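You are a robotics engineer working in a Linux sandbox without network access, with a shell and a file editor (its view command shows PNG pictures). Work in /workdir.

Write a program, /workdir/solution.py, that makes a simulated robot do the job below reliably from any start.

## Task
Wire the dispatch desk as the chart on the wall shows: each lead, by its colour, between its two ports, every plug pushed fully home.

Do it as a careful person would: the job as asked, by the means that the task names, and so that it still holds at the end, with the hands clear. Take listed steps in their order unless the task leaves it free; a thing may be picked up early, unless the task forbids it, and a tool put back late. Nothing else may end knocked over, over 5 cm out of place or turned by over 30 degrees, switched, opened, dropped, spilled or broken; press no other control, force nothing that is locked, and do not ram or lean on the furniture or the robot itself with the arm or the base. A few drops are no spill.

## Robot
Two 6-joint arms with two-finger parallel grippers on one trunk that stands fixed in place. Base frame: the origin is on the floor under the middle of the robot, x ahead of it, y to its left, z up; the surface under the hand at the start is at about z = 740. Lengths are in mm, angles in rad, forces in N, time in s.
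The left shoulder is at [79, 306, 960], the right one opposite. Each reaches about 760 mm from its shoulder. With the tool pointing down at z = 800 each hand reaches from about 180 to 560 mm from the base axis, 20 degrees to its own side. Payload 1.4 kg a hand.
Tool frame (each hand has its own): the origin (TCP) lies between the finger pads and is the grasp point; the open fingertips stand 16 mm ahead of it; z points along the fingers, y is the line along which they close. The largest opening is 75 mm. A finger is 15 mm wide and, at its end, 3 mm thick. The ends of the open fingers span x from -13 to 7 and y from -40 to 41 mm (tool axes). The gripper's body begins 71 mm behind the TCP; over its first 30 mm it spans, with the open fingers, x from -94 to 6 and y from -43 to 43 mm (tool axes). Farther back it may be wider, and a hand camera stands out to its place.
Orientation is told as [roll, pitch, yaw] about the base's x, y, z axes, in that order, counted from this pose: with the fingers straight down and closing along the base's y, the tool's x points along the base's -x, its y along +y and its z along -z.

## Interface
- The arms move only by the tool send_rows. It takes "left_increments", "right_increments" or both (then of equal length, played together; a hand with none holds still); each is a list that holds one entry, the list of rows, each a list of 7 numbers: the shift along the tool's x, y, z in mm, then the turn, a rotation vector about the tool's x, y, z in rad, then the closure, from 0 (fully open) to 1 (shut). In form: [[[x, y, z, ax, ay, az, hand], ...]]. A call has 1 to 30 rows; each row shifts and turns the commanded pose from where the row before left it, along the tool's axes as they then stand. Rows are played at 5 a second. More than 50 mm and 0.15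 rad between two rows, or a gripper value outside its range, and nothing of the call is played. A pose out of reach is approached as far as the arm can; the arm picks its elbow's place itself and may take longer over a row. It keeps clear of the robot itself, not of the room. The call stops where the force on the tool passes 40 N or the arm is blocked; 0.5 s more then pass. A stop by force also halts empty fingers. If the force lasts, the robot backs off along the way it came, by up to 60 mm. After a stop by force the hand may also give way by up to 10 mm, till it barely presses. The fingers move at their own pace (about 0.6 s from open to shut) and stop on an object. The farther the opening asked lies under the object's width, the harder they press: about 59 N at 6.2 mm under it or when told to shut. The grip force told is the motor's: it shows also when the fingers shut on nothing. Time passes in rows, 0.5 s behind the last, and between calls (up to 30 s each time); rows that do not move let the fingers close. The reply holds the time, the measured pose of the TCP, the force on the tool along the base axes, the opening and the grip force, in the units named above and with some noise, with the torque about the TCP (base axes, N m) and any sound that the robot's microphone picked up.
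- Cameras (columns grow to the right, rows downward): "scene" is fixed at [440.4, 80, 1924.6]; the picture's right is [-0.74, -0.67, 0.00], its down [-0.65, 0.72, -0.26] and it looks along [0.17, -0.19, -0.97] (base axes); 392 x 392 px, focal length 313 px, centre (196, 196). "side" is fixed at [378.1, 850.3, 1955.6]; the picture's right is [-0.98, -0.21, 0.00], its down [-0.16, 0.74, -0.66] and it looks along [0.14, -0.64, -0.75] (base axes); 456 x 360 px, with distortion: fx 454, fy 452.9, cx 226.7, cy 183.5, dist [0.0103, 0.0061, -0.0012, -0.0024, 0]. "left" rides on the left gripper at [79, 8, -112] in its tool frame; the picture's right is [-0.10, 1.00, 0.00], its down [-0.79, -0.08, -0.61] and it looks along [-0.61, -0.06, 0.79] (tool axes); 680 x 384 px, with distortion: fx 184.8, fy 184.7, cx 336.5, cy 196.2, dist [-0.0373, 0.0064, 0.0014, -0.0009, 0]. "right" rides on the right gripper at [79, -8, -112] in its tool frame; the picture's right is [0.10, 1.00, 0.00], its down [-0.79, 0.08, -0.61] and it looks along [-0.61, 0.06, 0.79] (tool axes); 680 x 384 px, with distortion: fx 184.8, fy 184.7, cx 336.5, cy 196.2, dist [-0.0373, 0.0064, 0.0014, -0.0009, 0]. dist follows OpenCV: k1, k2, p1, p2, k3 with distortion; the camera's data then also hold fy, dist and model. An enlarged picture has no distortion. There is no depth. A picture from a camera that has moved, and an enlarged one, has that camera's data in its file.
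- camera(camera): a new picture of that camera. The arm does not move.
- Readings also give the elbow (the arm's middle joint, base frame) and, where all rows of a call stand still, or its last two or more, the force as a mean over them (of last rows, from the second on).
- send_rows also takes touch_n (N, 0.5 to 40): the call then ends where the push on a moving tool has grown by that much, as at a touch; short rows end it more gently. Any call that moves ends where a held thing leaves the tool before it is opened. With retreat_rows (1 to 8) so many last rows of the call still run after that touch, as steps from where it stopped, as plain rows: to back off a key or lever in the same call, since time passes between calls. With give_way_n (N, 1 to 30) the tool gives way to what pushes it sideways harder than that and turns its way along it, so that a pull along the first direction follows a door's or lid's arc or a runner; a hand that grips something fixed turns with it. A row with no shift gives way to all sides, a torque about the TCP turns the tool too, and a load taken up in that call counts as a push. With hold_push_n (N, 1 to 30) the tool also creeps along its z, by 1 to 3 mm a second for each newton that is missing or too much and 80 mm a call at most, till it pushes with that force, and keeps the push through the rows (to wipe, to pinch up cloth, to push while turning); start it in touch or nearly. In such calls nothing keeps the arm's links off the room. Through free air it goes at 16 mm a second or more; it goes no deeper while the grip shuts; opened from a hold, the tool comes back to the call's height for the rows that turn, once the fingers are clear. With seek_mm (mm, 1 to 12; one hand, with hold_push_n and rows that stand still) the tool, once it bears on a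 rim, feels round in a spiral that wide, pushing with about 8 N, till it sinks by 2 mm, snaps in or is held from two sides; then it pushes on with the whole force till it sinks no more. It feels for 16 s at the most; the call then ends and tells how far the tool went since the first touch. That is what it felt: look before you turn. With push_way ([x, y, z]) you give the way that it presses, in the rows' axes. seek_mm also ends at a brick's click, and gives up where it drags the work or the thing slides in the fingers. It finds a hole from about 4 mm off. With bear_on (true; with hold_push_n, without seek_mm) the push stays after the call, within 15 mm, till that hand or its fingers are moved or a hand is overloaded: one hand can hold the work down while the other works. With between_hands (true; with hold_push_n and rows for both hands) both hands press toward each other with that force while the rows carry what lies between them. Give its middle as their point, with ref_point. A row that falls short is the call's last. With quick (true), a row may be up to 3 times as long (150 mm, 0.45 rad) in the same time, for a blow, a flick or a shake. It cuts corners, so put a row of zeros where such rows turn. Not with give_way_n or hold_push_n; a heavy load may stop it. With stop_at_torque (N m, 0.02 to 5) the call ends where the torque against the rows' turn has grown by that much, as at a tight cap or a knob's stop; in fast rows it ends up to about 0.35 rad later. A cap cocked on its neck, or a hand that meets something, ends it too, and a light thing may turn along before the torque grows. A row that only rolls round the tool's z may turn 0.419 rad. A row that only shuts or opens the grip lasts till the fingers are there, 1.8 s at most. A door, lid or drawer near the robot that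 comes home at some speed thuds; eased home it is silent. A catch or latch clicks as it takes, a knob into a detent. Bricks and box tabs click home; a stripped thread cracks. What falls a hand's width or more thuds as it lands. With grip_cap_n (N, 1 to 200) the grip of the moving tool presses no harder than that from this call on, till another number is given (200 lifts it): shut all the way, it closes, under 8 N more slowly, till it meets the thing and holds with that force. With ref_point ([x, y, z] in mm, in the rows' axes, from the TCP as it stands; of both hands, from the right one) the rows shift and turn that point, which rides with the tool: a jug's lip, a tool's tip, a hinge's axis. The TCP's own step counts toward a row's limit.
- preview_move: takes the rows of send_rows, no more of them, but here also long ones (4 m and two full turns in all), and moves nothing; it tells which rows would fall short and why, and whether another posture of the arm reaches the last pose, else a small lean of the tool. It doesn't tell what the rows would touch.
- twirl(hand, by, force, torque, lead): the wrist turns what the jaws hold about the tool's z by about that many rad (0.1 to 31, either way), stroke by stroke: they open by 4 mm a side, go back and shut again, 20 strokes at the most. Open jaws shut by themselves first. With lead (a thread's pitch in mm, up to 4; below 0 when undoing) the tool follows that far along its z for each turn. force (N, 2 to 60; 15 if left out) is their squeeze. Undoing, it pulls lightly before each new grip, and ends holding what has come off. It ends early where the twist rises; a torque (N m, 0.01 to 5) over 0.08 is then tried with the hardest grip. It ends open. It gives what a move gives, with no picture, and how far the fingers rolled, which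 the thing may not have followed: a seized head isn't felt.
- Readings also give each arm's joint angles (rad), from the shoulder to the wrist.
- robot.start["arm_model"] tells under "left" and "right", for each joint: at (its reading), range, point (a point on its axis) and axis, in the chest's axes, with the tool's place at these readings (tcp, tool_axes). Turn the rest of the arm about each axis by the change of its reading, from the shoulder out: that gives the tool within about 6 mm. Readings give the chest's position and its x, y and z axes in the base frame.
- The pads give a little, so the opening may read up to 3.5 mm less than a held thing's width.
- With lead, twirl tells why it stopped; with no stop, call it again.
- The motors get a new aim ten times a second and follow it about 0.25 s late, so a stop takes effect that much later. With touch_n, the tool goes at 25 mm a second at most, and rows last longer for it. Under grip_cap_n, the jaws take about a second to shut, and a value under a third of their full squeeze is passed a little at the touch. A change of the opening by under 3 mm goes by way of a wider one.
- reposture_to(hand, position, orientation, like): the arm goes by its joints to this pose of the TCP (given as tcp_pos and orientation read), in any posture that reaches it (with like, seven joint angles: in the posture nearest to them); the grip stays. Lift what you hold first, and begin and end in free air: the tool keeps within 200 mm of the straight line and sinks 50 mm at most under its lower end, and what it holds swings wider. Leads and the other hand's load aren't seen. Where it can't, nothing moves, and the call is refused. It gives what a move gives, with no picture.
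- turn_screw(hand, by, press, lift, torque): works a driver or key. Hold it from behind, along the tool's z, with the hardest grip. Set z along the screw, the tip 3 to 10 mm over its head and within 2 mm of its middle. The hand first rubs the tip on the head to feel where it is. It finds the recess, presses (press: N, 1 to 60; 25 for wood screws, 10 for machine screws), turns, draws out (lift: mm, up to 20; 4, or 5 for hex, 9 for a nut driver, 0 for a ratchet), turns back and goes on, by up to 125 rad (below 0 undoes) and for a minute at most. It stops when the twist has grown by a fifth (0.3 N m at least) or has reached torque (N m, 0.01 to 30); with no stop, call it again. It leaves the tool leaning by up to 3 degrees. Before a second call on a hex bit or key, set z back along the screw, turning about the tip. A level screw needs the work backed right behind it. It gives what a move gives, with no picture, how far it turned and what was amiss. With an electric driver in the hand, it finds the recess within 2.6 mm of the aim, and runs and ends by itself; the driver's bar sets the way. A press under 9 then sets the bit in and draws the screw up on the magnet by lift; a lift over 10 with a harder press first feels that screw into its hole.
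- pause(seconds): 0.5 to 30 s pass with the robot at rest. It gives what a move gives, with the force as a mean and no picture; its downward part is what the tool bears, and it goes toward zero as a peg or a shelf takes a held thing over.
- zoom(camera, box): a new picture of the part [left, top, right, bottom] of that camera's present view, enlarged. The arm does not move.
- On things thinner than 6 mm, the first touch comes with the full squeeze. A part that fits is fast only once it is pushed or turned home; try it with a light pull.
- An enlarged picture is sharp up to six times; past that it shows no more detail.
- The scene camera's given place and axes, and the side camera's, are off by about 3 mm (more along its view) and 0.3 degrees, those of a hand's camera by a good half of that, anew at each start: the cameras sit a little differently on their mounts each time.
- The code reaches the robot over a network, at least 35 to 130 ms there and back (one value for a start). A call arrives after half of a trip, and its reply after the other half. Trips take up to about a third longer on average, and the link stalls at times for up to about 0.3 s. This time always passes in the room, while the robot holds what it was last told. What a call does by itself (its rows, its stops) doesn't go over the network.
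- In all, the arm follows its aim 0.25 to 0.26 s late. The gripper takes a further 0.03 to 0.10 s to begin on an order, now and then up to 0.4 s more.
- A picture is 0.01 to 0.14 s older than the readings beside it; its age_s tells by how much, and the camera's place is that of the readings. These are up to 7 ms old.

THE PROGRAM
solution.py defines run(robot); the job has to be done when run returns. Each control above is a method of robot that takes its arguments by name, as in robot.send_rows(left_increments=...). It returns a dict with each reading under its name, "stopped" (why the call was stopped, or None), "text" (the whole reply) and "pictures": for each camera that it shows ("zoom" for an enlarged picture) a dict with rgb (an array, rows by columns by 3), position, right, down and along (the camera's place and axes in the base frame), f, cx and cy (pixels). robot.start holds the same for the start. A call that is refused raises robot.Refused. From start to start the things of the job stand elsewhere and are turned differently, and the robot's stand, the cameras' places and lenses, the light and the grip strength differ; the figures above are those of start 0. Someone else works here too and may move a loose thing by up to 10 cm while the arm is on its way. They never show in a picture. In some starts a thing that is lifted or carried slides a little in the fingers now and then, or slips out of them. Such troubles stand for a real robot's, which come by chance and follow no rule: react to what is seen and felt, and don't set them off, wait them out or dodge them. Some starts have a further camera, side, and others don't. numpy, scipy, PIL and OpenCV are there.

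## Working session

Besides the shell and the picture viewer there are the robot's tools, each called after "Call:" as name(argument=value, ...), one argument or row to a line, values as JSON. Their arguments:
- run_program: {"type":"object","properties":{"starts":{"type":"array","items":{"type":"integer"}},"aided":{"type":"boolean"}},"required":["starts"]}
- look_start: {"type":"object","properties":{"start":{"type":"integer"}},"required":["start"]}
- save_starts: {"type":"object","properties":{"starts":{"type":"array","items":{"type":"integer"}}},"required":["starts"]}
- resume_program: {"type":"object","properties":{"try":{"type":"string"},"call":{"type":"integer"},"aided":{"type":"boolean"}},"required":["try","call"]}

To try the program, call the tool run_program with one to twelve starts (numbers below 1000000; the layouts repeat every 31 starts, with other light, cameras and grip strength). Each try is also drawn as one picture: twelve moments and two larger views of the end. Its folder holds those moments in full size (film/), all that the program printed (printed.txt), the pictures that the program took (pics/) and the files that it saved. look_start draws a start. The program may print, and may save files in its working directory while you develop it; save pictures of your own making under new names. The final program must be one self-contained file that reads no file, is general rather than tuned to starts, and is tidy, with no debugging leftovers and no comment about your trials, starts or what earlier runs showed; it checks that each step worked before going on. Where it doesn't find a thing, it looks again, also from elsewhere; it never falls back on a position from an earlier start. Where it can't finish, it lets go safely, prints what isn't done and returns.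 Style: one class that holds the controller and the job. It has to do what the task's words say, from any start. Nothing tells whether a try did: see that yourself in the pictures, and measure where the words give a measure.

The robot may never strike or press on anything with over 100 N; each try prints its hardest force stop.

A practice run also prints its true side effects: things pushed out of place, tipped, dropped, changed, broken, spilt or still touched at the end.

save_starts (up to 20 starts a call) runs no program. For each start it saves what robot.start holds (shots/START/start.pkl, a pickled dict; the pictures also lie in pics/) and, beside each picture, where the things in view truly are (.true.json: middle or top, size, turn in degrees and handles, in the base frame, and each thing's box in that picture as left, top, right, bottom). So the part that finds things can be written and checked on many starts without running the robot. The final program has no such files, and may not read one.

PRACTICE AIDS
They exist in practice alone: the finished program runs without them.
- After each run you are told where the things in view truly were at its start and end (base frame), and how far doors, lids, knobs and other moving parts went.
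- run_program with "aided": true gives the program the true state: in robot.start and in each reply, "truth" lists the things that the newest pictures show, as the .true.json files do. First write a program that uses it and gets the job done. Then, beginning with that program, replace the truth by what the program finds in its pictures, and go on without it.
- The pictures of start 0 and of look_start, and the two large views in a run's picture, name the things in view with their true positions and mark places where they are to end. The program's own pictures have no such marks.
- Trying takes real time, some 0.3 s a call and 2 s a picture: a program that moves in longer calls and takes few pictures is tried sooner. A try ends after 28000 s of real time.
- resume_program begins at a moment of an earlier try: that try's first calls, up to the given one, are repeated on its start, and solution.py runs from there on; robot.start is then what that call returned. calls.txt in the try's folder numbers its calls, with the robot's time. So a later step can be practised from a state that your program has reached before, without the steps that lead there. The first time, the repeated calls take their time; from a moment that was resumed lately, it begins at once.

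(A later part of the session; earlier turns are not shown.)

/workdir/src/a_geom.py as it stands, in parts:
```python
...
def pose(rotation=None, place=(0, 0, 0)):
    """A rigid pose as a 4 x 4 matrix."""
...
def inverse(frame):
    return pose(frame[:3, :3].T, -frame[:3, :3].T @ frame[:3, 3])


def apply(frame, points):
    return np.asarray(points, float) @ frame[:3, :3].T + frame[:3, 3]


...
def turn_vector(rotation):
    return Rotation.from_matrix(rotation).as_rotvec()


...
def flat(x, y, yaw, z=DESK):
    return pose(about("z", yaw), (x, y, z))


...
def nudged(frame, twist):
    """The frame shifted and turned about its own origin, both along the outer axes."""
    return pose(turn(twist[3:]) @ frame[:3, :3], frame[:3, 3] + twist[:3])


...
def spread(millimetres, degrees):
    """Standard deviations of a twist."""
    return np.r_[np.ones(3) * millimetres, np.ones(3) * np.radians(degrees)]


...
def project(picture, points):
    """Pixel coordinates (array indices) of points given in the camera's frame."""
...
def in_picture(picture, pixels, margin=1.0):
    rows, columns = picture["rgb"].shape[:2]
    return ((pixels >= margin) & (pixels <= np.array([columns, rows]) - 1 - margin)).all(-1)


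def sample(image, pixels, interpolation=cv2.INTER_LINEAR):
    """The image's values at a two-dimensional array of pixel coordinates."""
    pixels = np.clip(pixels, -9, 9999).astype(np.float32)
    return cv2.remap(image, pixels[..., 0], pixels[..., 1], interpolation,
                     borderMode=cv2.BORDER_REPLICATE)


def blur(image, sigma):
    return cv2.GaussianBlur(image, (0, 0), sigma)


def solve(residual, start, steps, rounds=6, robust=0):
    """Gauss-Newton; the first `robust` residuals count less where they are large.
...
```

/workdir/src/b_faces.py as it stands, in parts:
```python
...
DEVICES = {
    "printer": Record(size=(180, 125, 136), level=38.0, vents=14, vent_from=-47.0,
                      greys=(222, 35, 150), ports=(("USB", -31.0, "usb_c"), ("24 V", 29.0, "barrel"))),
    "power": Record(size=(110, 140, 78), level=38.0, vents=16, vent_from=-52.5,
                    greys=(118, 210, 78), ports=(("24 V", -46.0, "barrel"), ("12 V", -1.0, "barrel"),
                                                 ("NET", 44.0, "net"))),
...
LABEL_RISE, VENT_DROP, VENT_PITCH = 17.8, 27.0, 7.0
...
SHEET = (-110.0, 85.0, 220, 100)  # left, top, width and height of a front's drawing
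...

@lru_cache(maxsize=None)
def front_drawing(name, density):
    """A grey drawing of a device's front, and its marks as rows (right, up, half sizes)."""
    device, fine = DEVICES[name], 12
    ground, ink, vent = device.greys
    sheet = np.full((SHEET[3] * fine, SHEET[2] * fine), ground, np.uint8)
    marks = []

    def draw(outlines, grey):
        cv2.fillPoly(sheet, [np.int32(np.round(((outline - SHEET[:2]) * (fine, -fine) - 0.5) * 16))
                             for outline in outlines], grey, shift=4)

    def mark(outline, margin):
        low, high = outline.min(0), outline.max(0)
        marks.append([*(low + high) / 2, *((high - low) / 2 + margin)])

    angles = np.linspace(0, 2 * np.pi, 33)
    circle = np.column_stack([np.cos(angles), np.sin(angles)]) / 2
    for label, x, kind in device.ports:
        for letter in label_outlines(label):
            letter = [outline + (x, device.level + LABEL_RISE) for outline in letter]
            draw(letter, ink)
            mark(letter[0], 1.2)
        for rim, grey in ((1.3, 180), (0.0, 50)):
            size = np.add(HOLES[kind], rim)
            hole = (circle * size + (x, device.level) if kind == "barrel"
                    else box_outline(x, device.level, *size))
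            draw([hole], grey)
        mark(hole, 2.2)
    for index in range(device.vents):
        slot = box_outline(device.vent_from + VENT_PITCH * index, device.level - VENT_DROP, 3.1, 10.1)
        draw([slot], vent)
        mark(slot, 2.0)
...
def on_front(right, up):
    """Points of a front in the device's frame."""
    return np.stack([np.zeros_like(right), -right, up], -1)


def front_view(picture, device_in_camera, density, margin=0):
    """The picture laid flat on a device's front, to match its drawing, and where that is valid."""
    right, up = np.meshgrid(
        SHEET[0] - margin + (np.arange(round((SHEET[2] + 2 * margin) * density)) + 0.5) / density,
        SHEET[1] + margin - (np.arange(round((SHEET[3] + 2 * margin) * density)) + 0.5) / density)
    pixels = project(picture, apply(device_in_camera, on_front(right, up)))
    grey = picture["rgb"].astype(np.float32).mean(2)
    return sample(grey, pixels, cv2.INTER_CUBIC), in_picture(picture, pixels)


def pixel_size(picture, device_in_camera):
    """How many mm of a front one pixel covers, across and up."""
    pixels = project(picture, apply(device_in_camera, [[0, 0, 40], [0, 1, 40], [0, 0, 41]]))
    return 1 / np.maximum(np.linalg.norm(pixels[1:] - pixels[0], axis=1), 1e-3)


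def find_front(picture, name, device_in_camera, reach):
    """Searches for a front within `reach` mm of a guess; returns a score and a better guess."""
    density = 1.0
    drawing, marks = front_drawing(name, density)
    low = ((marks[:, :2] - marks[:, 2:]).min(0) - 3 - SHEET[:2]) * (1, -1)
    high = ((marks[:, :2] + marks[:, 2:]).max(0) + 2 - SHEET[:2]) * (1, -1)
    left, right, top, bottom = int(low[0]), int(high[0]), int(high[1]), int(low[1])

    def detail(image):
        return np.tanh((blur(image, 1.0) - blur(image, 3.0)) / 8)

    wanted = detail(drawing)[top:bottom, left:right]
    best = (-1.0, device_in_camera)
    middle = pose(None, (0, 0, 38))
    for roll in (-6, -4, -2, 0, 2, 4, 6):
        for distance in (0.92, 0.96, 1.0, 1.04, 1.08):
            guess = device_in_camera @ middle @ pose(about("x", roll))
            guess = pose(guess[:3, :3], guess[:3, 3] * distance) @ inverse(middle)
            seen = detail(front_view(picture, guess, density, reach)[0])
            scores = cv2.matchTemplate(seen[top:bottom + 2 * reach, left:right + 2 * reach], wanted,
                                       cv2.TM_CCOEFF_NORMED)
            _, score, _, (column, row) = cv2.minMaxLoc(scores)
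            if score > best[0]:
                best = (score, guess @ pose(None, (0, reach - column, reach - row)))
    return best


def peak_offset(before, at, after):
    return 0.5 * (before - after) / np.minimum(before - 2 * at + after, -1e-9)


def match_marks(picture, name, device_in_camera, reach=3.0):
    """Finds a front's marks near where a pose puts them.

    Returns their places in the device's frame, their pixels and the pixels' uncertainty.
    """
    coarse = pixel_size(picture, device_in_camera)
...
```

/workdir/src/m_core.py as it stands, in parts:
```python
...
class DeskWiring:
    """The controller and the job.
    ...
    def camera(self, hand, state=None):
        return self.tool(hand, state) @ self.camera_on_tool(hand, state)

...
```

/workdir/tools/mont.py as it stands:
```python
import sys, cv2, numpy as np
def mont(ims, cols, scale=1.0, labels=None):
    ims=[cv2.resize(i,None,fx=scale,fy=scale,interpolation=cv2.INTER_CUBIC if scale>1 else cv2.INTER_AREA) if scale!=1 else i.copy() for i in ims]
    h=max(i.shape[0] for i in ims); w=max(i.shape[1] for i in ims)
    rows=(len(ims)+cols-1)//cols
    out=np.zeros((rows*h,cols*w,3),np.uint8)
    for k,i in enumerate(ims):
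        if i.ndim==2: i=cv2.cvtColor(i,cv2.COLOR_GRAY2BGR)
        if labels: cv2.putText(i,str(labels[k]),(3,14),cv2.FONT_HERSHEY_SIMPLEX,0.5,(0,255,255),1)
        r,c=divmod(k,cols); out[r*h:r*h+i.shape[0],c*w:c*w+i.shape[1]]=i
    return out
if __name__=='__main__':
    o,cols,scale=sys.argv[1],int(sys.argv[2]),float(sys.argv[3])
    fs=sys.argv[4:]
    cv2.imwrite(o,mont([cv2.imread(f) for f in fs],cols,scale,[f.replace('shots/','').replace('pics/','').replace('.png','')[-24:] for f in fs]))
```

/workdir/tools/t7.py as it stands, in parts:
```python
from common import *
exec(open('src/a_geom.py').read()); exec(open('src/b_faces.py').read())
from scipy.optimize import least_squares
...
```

View /workdir/view/o.png

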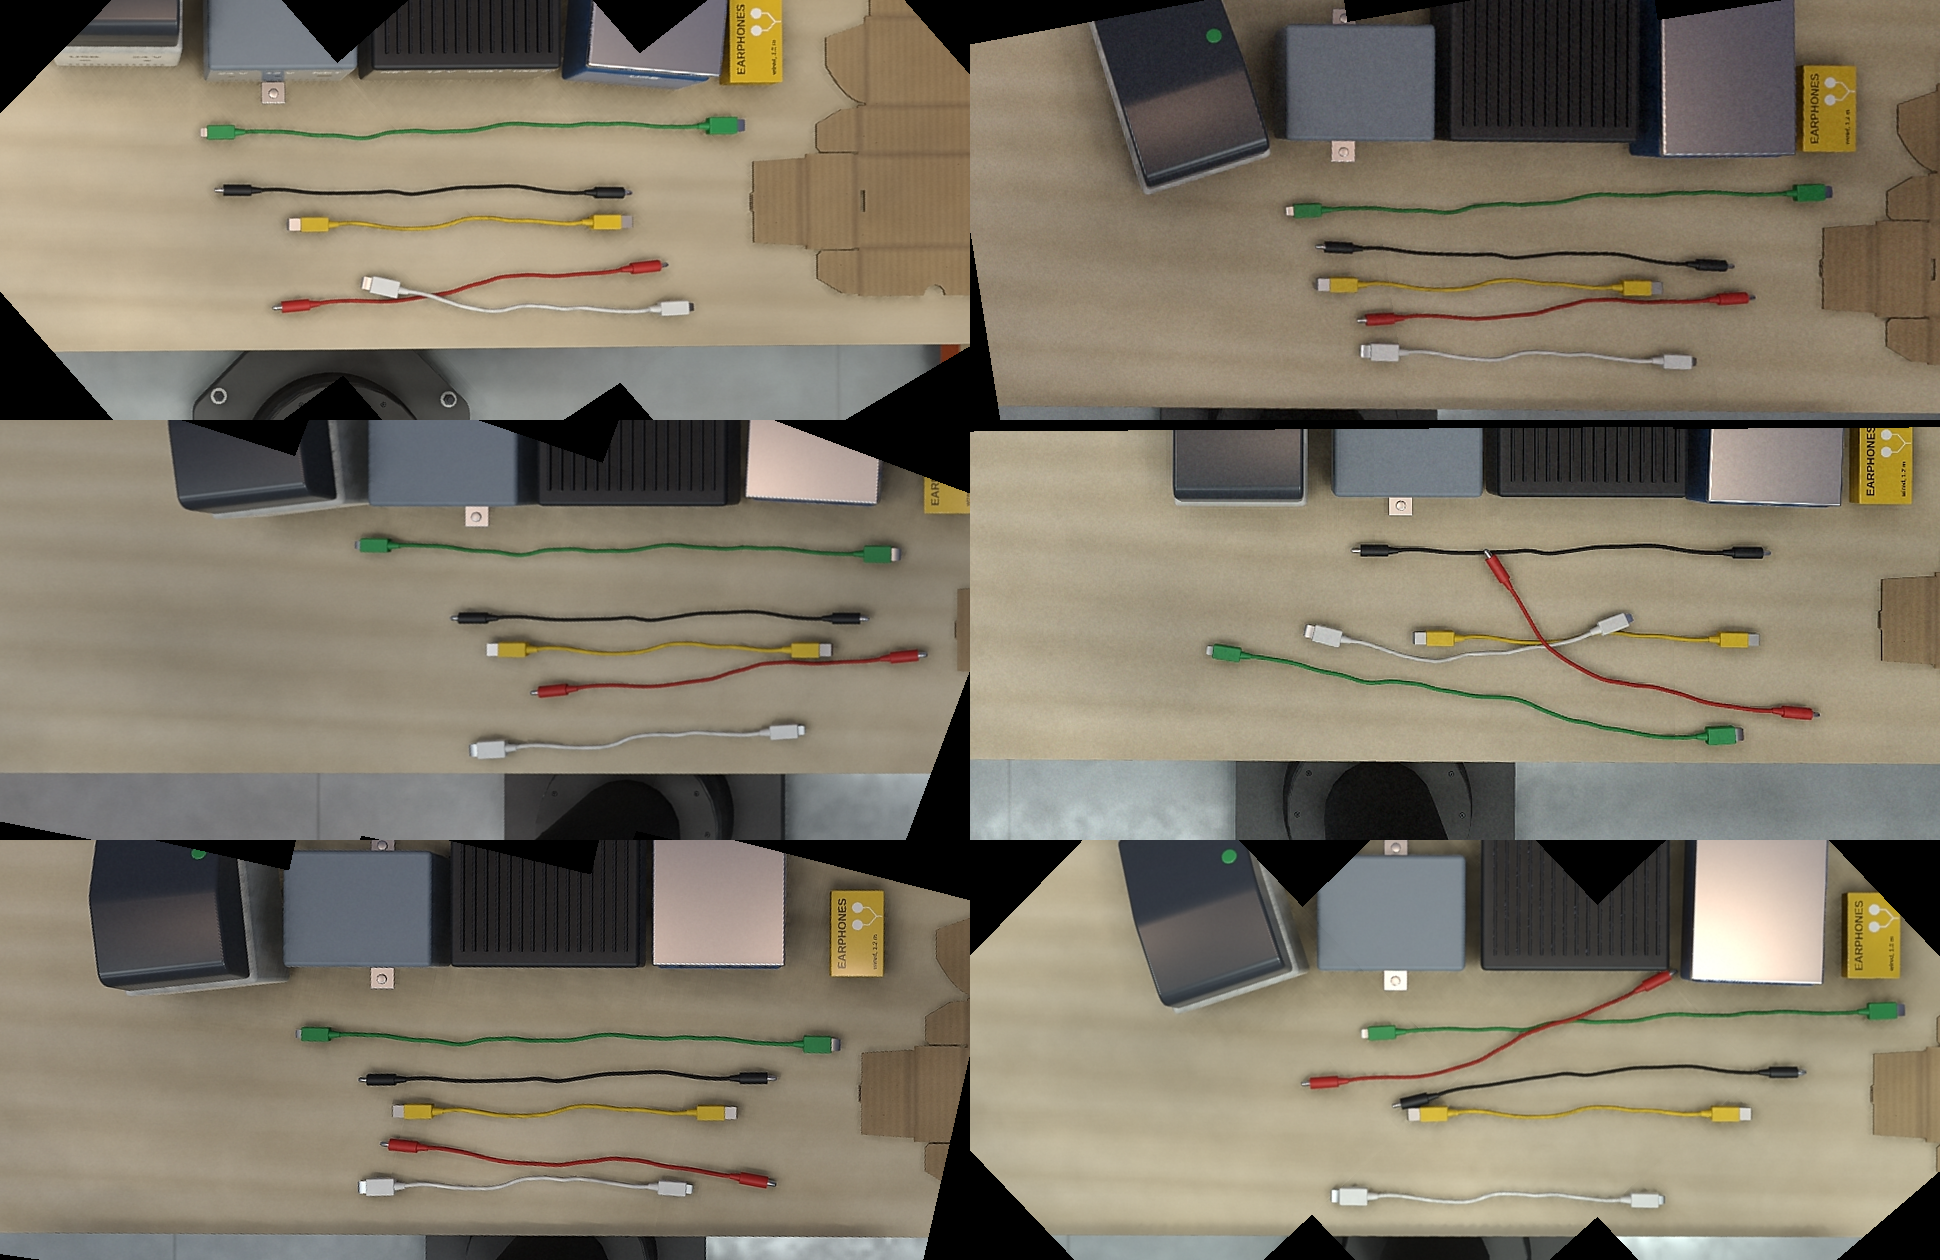

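View /workdir/view/h.png

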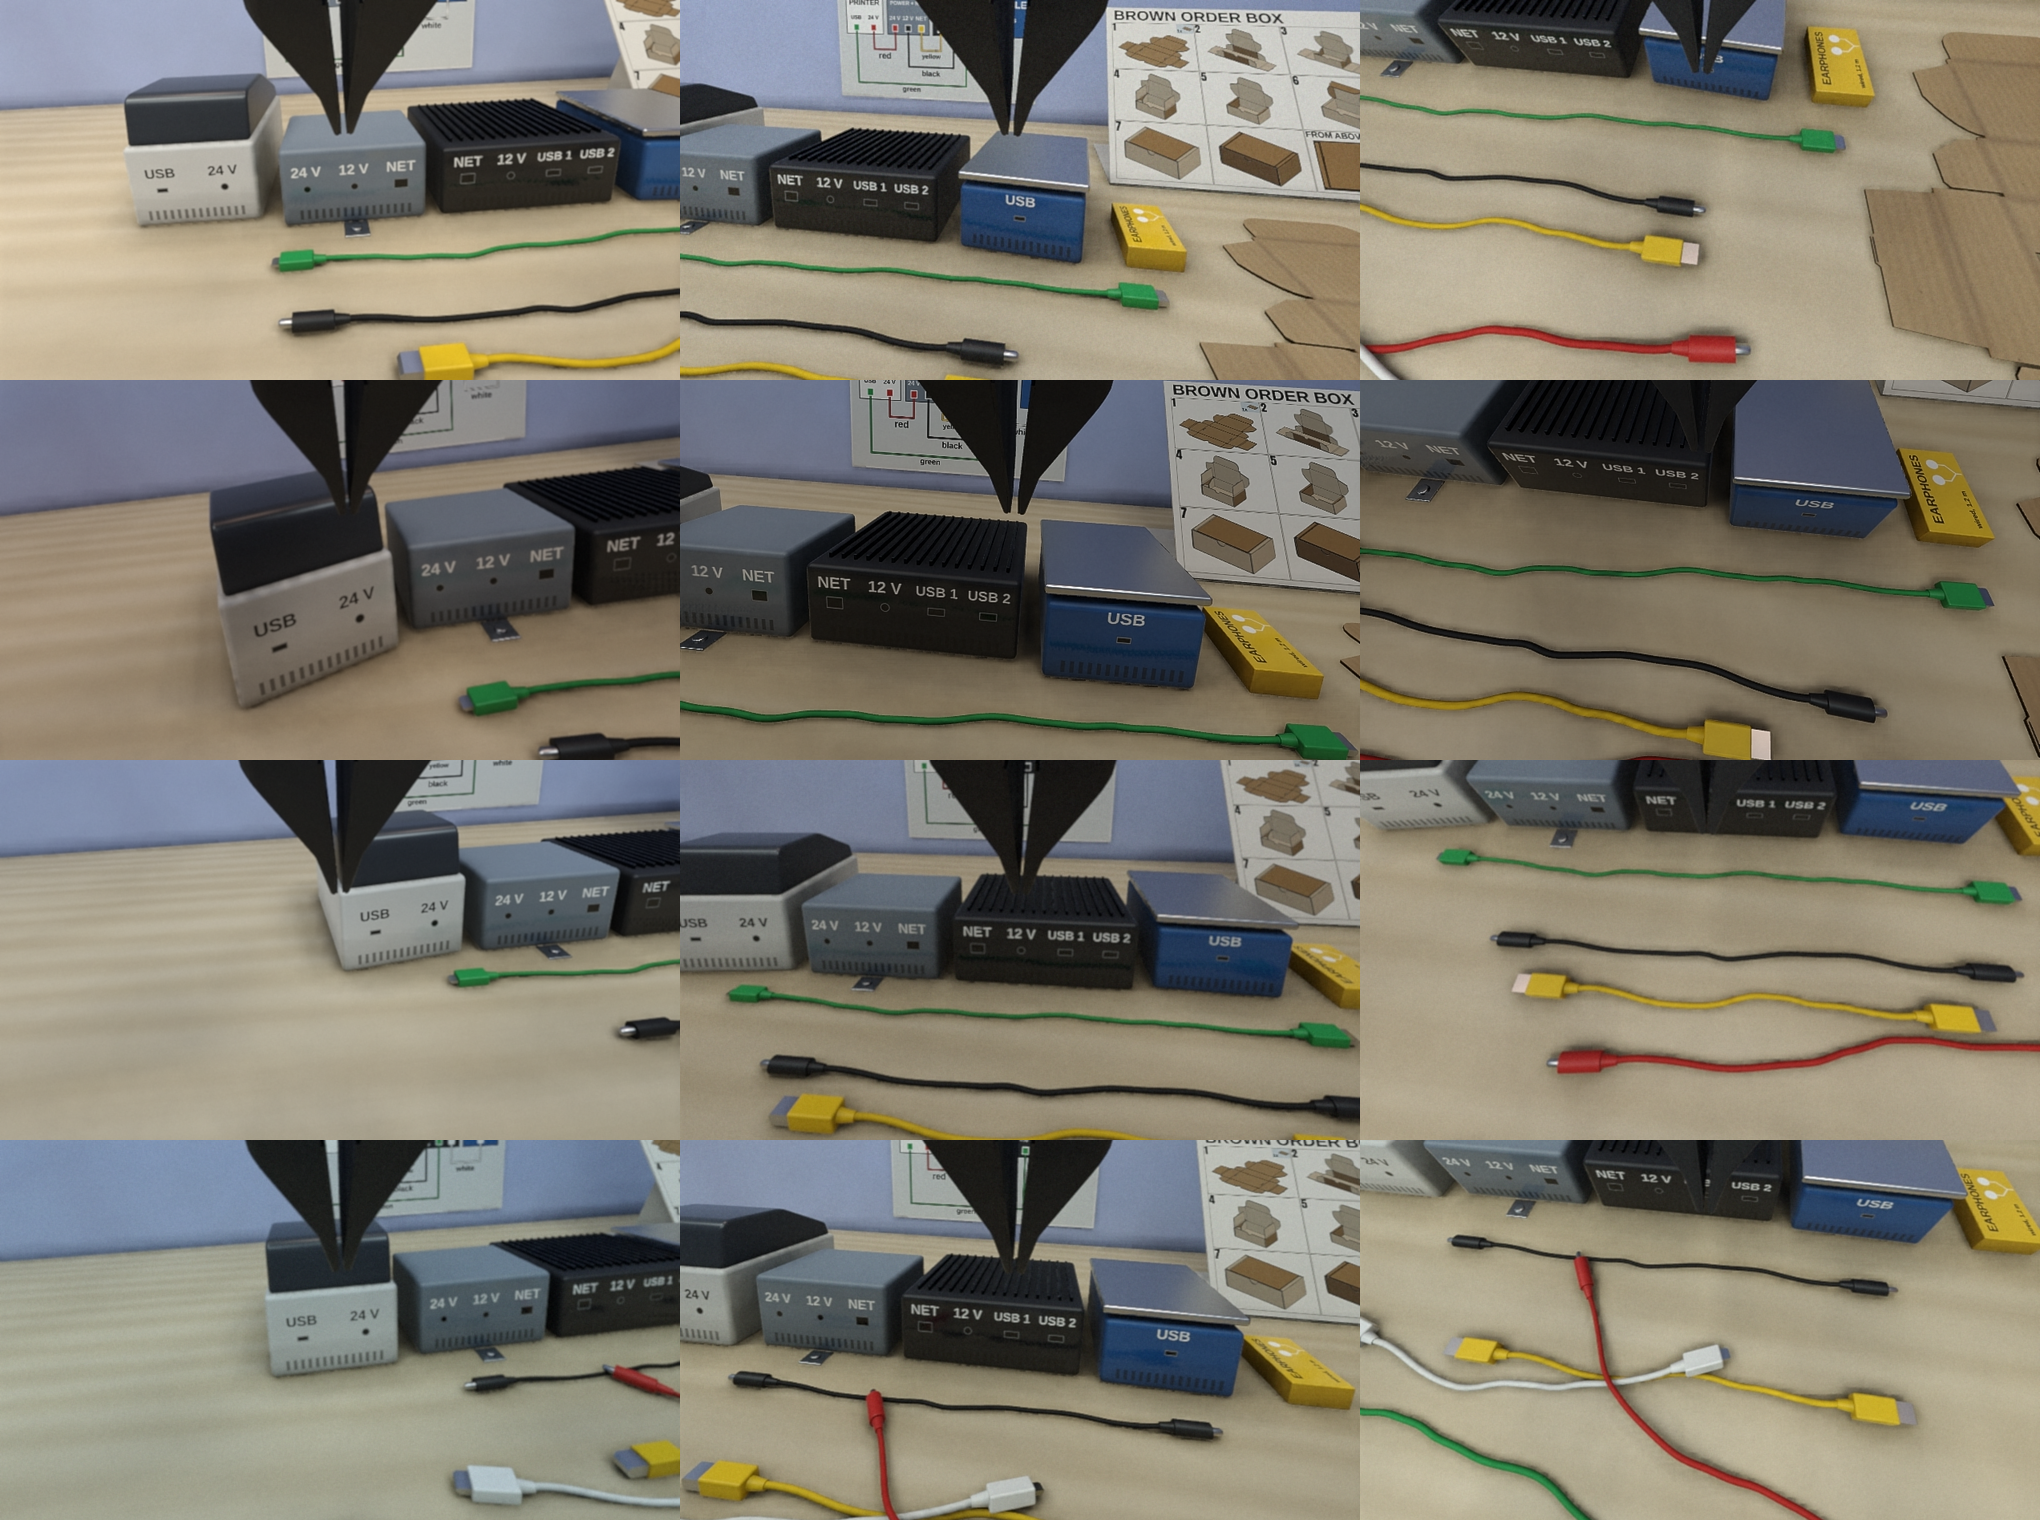

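```bash
cd /workdir
python - <<'EOF'
import re
s=open('src/b_faces.py').read()
a=s.index('def front_view('); b=s.index('def pixel_size')
s=s[:a]+'''def front_view(picture, device_in_camera, density, margins=(0, 0)):
    """The picture laid flat on a device's front, to match its drawing, and where that is valid."""
    across, down = ((np.arange(round((size + 2 * margin) * density)) + 0.5) / density - margin
                    for size, margin in zip(SHEET[2:], margins))
    pixels = project(picture, apply(device_in_camera,
                                    on_front(*np.meshgrid(SHEET[0] + across, SHEET[1] - down))))
    grey = picture["rgb"] @ np.full(3, 1 / 3, np.float32)
    return sample(grey, pixels, cv2.INTER_CUBIC), in_picture(picture, pixels)


'''+s[b:]
a=s.index('def find_front('); b=s.index('def peak_offset')
s=s[:a]+'''def detail(image):
    return np.tanh((blur(image, 1.0) - blur(image, 3.0)) / 8)


def find_fronts(picture, names, planes, reach):
    """Slides fronts across and up by `reach` mm in each plane (a device's pose in the camera).

    Returns the best score and pose of each.
    """
    best = {name: (-1.0, planes[0]) for name in names}
    for plane in planes:
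        seen, valid = front_view(picture, plane, 1, reach)
        seen = detail(seen) * valid
        for name in names:
            drawing, marks = front_drawing(name, 1)
            left, bottom = np.int32(((marks[:, :2] - marks[:, 2:]).min(0) - 3 - SHEET[:2]) * (1, -1))
            right, top = np.int32(((marks[:, :2] + marks[:, 2:]).max(0) + 2 - SHEET[:2]) * (1, -1))
            wanted = detail(drawing)[top:bottom, left:right]
            window = seen[top:bottom + 2 * reach[1], left:right + 2 * reach[0]]
            energy = cv2.matchTemplate(window ** 2, np.ones_like(wanted), cv2.TM_CCORR)
            scores = 2 * cv2.matchTemplate(window, wanted, cv2.TM_CCORR) / (energy + (wanted ** 2).sum())
            _, score, _, (column, row) = cv2.minMaxLoc(scores)
            if score > best[name][0]:
                best[name] = (score, plane @ pose(None, (0, reach[0] - column, reach[1] - row)))
    return best


'''+s[b:]
s+='''

def front_marks(picture, name, device_in_camera):
    """The marks of a front that lies near a guess, matched again as its fitted pose improves."""
    def residual(twist):
        seen = project(picture, apply(nudged(device_in_camera, twist), places))
        return np.r_[((seen - pixels) / doubt[:, None]).ravel(), twist / spread(6, 2)]

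    for reach in (3.0, 3.0, 1.5):
        places, pixels, doubt = match_marks(picture, name, device_in_camera, reach)
        if len(places) < 2:
            break
        twist = solve(residual, np.zeros(6), spread(0.01, 0.01), 8, 2 * len(places))[0]
        device_in_camera = nudged(device_in_camera, twist)
    return Record(places=places, pixels=pixels, doubt=doubt, pose=device_in_camera,
                  distinct=(places[:, 2] > DEVICES[name].level - VENT_DROP).sum())
'''
open('src/b_faces.py','w').write(s)
EOF
cat > tools/t14.py <<'EOF'
from common import *
import time
for f in ('a_geom','b_faces','c_arm','m_core'): exec(open(f'src/{f}.py').read())
for s in range(1,7):
    st,out=pickle.load(open(f'runs/008_start{s}/log.pkl','rb'))
    class R: start=st
    J=DeskWiring(R)
    for n,rd,p,_ in out[3:5]:
        J.readings=rd; h=J.hands[n]; C=J.camera(h); t=time.time()
        planes=[inverse(C)@flat(C[0,3]+d,C[1,3],yaw) for d in np.geomspace(190,400,15) for yaw in range(-20,25,5)]
        for name,(sc,G) in find_fronts(p,DEVICES,planes,(260,45)).items():
            m=front_marks(p,name,G); W=C@m.pose
            print(s,n,name,round(sc,2),len(m.places),m.distinct,len(front_drawing(name,1)[1]),W[:3,3].round(),np.degrees(turn_vector(W[:3,:3])).round(1))
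        print(time.time()-t)
EOF
python tools/t14.py
```

```text
1 left printer 0.79 22 8 22 [525. 333. 736.] [ 0.8  0.9 -2.2]
1 left power 0.72 20 12 28 [506. 177. 734.] [ 1.3  0.3 -0.4]
1 left computer 0.64 18 18 18 [505.   2. 729.] [ 1.   0.9 -1.1]
1 left scale 0.41 8 0 18 [508. 178. 733.] [ 1.2 -0.  -0.8]
3.8553714752197266
1 right printer 0.31 2 0 22 [ 495. -190.  708.] [-0.9  0.1 -4.5]
1 right power 0.25 1 1 28 [509. -47. 702.] [0. 0. 0.]
1 right computer 0.61 18 18 18 [507. -22. 699.] [-1.9  5.9 -1.3]
1 right scale 0.56 5 4 18 [ 493. -195.  708.] [-2.2  4.4 -6.6]
3.7225000858306885
2 left printer 0.65 22 8 22 [424. 206. 733.] [-2.4  1.7 17.3]
2 left power 0.53 18 12 28 [455.  64. 740.] [-2.3  0.8 -0.3]
2 left computer 0.34 3 3 18 [445.  53. 747.] [1.2 0.2 4.7]
2 left scale 0.41 14 0 18 [424. 208. 733.] [-1.8 -0.4 17.6]
3.800654172897339
2 right printer 0.25 0 0 22 [ 442. -278.  720.] [0. 0. 0.]
2 right power 0.35 15 8 28 [450.  71. 716.] [-0.1  4.4  0.9]
2 right computer 0.82 18 18 18 [ 450. -105.  718.] [0.  4.5 0.8]
2 right scale 0.6 16 4 18 [ 439. -276.  720.] [-0.1  3.7  1.6]
3.7850558757781982
3 left printer 0.76 22 8 22 [511. 126. 747.] [ 0.5 -1.3  7.7]
3 left power 0.6 15 12 28 [517. -24. 746.] [ 0.4 -1.8  0.8]
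3 left computer 0.36 3 3 18 [503. -34. 752.] [2.2 0.8 4. ]
3 left scale 0.4 11 0 18 [509. 129. 748.] [1.1 0.1 8.7]
3.8665642738342285
3 right printer 0.27 7 0 22 [527. -42. 709.] [ 0.1 -0.   4.3]
3 right power 0.7 17 12 28 [513. -41. 718.] [-2.9  1.9  0. ]
3 right computer 0.81 18 18 18 [ 514. -215.  727.] [-2.7  0.8  0.2]
3 right scale 0.4 8 0 18 [526. -33. 709.] [-0.1 -0.1  4. ]
3.7952518463134766
4 left printer 0.83 20 8 22 [504. 195. 726.] [0.7 2.5 2.7]
4 left power 0.73 12 12 28 [520.  39. 724.] [0.5 2.5 2.6]
4 left computer 0.32 3 3 18 [518.  21. 726.] [1.5 1.  3.6]
4 left scale 0.41 13 0 18 [505. 197. 726.] [ 0.1 -0.1  1.9]
3.758450984954834
4 right printer 0.28 7 0 22 [523.  17. 714.] [ 0.3 -0.   0.3]
4 right power 0.77 19 12 28 [513.  12. 720.] [-0.9  2.7 -1.6]
4 right computer 0.86 18 18 18 [ 509. -163.  723.] [-0.7  2.  -1.4]
4 right scale 0.59 10 4 18 [ 495. -330.  726.] [-0.8  2.3 -3.4]
3.7284042835235596
5 left printer 0.69 22 8 22 [438. 229. 737.] [1.5 0.8 3.9]
5 left power 0.78 24 12 28 [453.  76. 733.] [ 1.8  0.3 -1.9]
5 left computer 0.34 3 3 18 [452.  53. 732.] [ 1.3  1.  -2.8]
5 left scale 0.41 10 0 18 [455.  75. 731.] [ 1.1 -0.1 -2.8]
3.8128013610839844
5 right printer 0.29 8 0 22 [457.  52. 711.] [ 0.2 -0.   4.6]
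5 right power 0.43 14 7 28 [446.  72. 719.] [-1.5  2.4  2.8]
5 right computer 0.8 16 16 18 [ 454. -104.  724.] [-1.3  2.   2.8]
5 right scale 0.53 17 4 18 [ 461. -268.  728.] [-1.5  1.7  2.6]
3.3061351776123047
6 left printer 0.52 22 8 22 [432. 159. 729.] [-2.9  3.4 18.8]
6 left power 0.36 19 12 28 [455.  16. 737.] [-3.3  2.3  0.7]
6 left computer 0.35 3 3 18 [446.   7. 745.] [-0.2 -0.1  4.8]
6 left scale 0.41 14 0 18 [431. 161. 729.] [-2.2 -0.4 18.9]
3.649346351623535
6 right printer 0.26 9 0 22 [ 449. -322.  734.] [ 0.6 -0.2 -4.4]
6 right power 0.62 19 12 28 [471.  26. 742.] [ 1.3 -0.2 -1.5]
6 right computer 0.76 18 18 18 [ 465. -150.  739.] [ 1.4 -0.3 -1.5]
6 right scale 0.56 15 4 18 [ 448. -320.  736.] [ 1.3 -0.8 -3.6]
3.8122715950012207
```

```bash
cd /workdir && python - <<'EOF'
s=open('src/b_faces.py').read()
a=s.index('def find_fronts('); b=s.index('def peak_offset')
s=s[:a]+'''@lru_cache(maxsize=None)
def front_pattern(name):
    """The marked part of a front's drawing: its corner, its detail and how much each pixel counts."""
    drawing, marks = front_drawing(name, 1)
    left, bottom = np.int32(((marks[:, :2] - marks[:, 2:]).min(0) - 3 - SHEET[:2]) * (1, -1))
    right, top = np.int32(((marks[:, :2] + marks[:, 2:]).max(0) + 2 - SHEET[:2]) * (1, -1))
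    weight = np.ones_like(drawing)
    weight[int(SHEET[1] - DEVICES[name].level + VENT_DROP / 3):] = 0.15
    return left, top, detail(drawing)[top:bottom, left:right], weight[top:bottom, left:right]


def find_fronts(picture, names, planes, reach):
    """Slides fronts across and up by `reach` mm in each plane (a device's pose in the camera).

    Returns the best score and pose of each.
    """
    best = {name: (-1.0, planes[0]) for name in names}
    for plane in planes:
        seen, valid = front_view(picture, plane, 1, reach)
        seen = detail(seen) * valid
        for name in names:
            left, top, wanted, weight = front_pattern(name)
            window = seen[top:, left:][:len(wanted) + 2 * reach[1], :wanted.shape[1] + 2 * reach[0]]
            energy = cv2.matchTemplate(window ** 2, weight, cv2.TM_CCORR) + (weight * wanted ** 2).sum()
            scores = 2 * cv2.matchTemplate(window, weight * wanted, cv2.TM_CCORR) / energy
            _, score, _, (column, row) = cv2.minMaxLoc(scores)
            if score > best[name][0]:
                best[name] = (score, plane @ pose(None, (0, reach[0] - column, reach[1] - row)))
    return best


'''+s[b:]
open('src/b_faces.py','w').write(s)
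EOF
python tools/t14.py | awk 'NF>1{print $1,$2,$3,$4,$5,$6,$8,$9,$10,$11}' | paste - - - - | column -t -s$'\t'
```

```text
bash: column: command not found
```

```bash
cd /workdir && python tools/t14.py | awk 'NF>1{print $1,$2,$3,$4,$5,$6,$8,$9,$10}' | paste - - - - 
```

```text
1 left printer 0.82 22 8 [525. 333. 736.]	1 left power 0.8 20 12 [506. 177. 734.]	1 left computer 0.64 18 18 [505. 2. 729.]	1 left scale 0.37 3 3 [506. -55. 727.]
1 right printer 0.28 0 0 [409. -86. 714.]	1 right power 0.34 3 3 [512. -1. 698.]	1 right computer 0.61 18 18 [507. -22. 699.]	1 right scale 0.62 5 4 [ 493. -195.
2 left printer 0.74 22 8 [424. 206. 733.]	2 left power 0.69 18 12 [455. 64. 740.]	2 left computer 0.34 3 3 [445. 53. 747.]	2 left scale 0.36 0 0 [428. -17. 761.]
2 right printer 0.25 0 0 [ 531. -133.	2 right power 0.52 15 8 [450. 71. 716.]	2 right computer 0.82 18 18 [ 450. -105.	2 right scale 0.67 16 4 [ 439. -276.
3 left printer 0.85 22 8 [511. 126. 747.]	3 left power 0.73 15 12 [517. -24. 746.]	3 left computer 0.36 3 3 [503. -34. 752.]	3 left scale 0.29 0 0 [505. -17. 752.]
3 right printer 0.33 2 2 [461. 55. 754.]	3 right power 0.77 17 12 [513. -41. 718.]	3 right computer 0.81 18 18 [ 514. -215.	3 right scale 0.58 4 4 [ 517. -386.
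4 left printer 0.83 20 8 [504. 195. 726.]	4 left power 0.79 12 12 [520. 39. 724.]	4 left computer 0.32 3 3 [518. 21. 726.]	4 left scale 0.31 0 0 [501. -49. 737.]
4 right printer 0.29 0 0 [ 399. -222.	4 right power 0.83 19 12 [513. 12. 720.]	4 right computer 0.86 18 18 [ 509. -163.	4 right scale 0.67 10 4 [ 495. -330.
5 left printer 0.73 22 8 [438. 229. 737.]	5 left power 0.87 24 12 [453. 76. 733.]	5 left computer 0.34 3 3 [452. 53. 732.]	5 left scale 0.31 0 0 [420. -8. 750.]
5 right printer 0.24 0 0 [ 518. -457.	5 right power 0.47 14 7 [446. 72. 719.]	5 right computer 0.8 16 16 [ 454. -104.	5 right scale 0.59 17 4 [ 461. -268.
6 left printer 0.66 22 8 [432. 159. 729.]	6 left power 0.67 20 12 [454. 16. 737.]	6 left computer 0.35 3 3 [446. 7. 745.]	6 left scale 0.32 0 0 [431. -58. 760.]
6 right printer 0.27 0 0 [ 399. -158.	6 right power 0.72 19 12 [471. 26. 742.]	6 right computer 0.76 18 18 [ 465. -150.	6 right scale 0.67 15 4 [ 448. -320.
```

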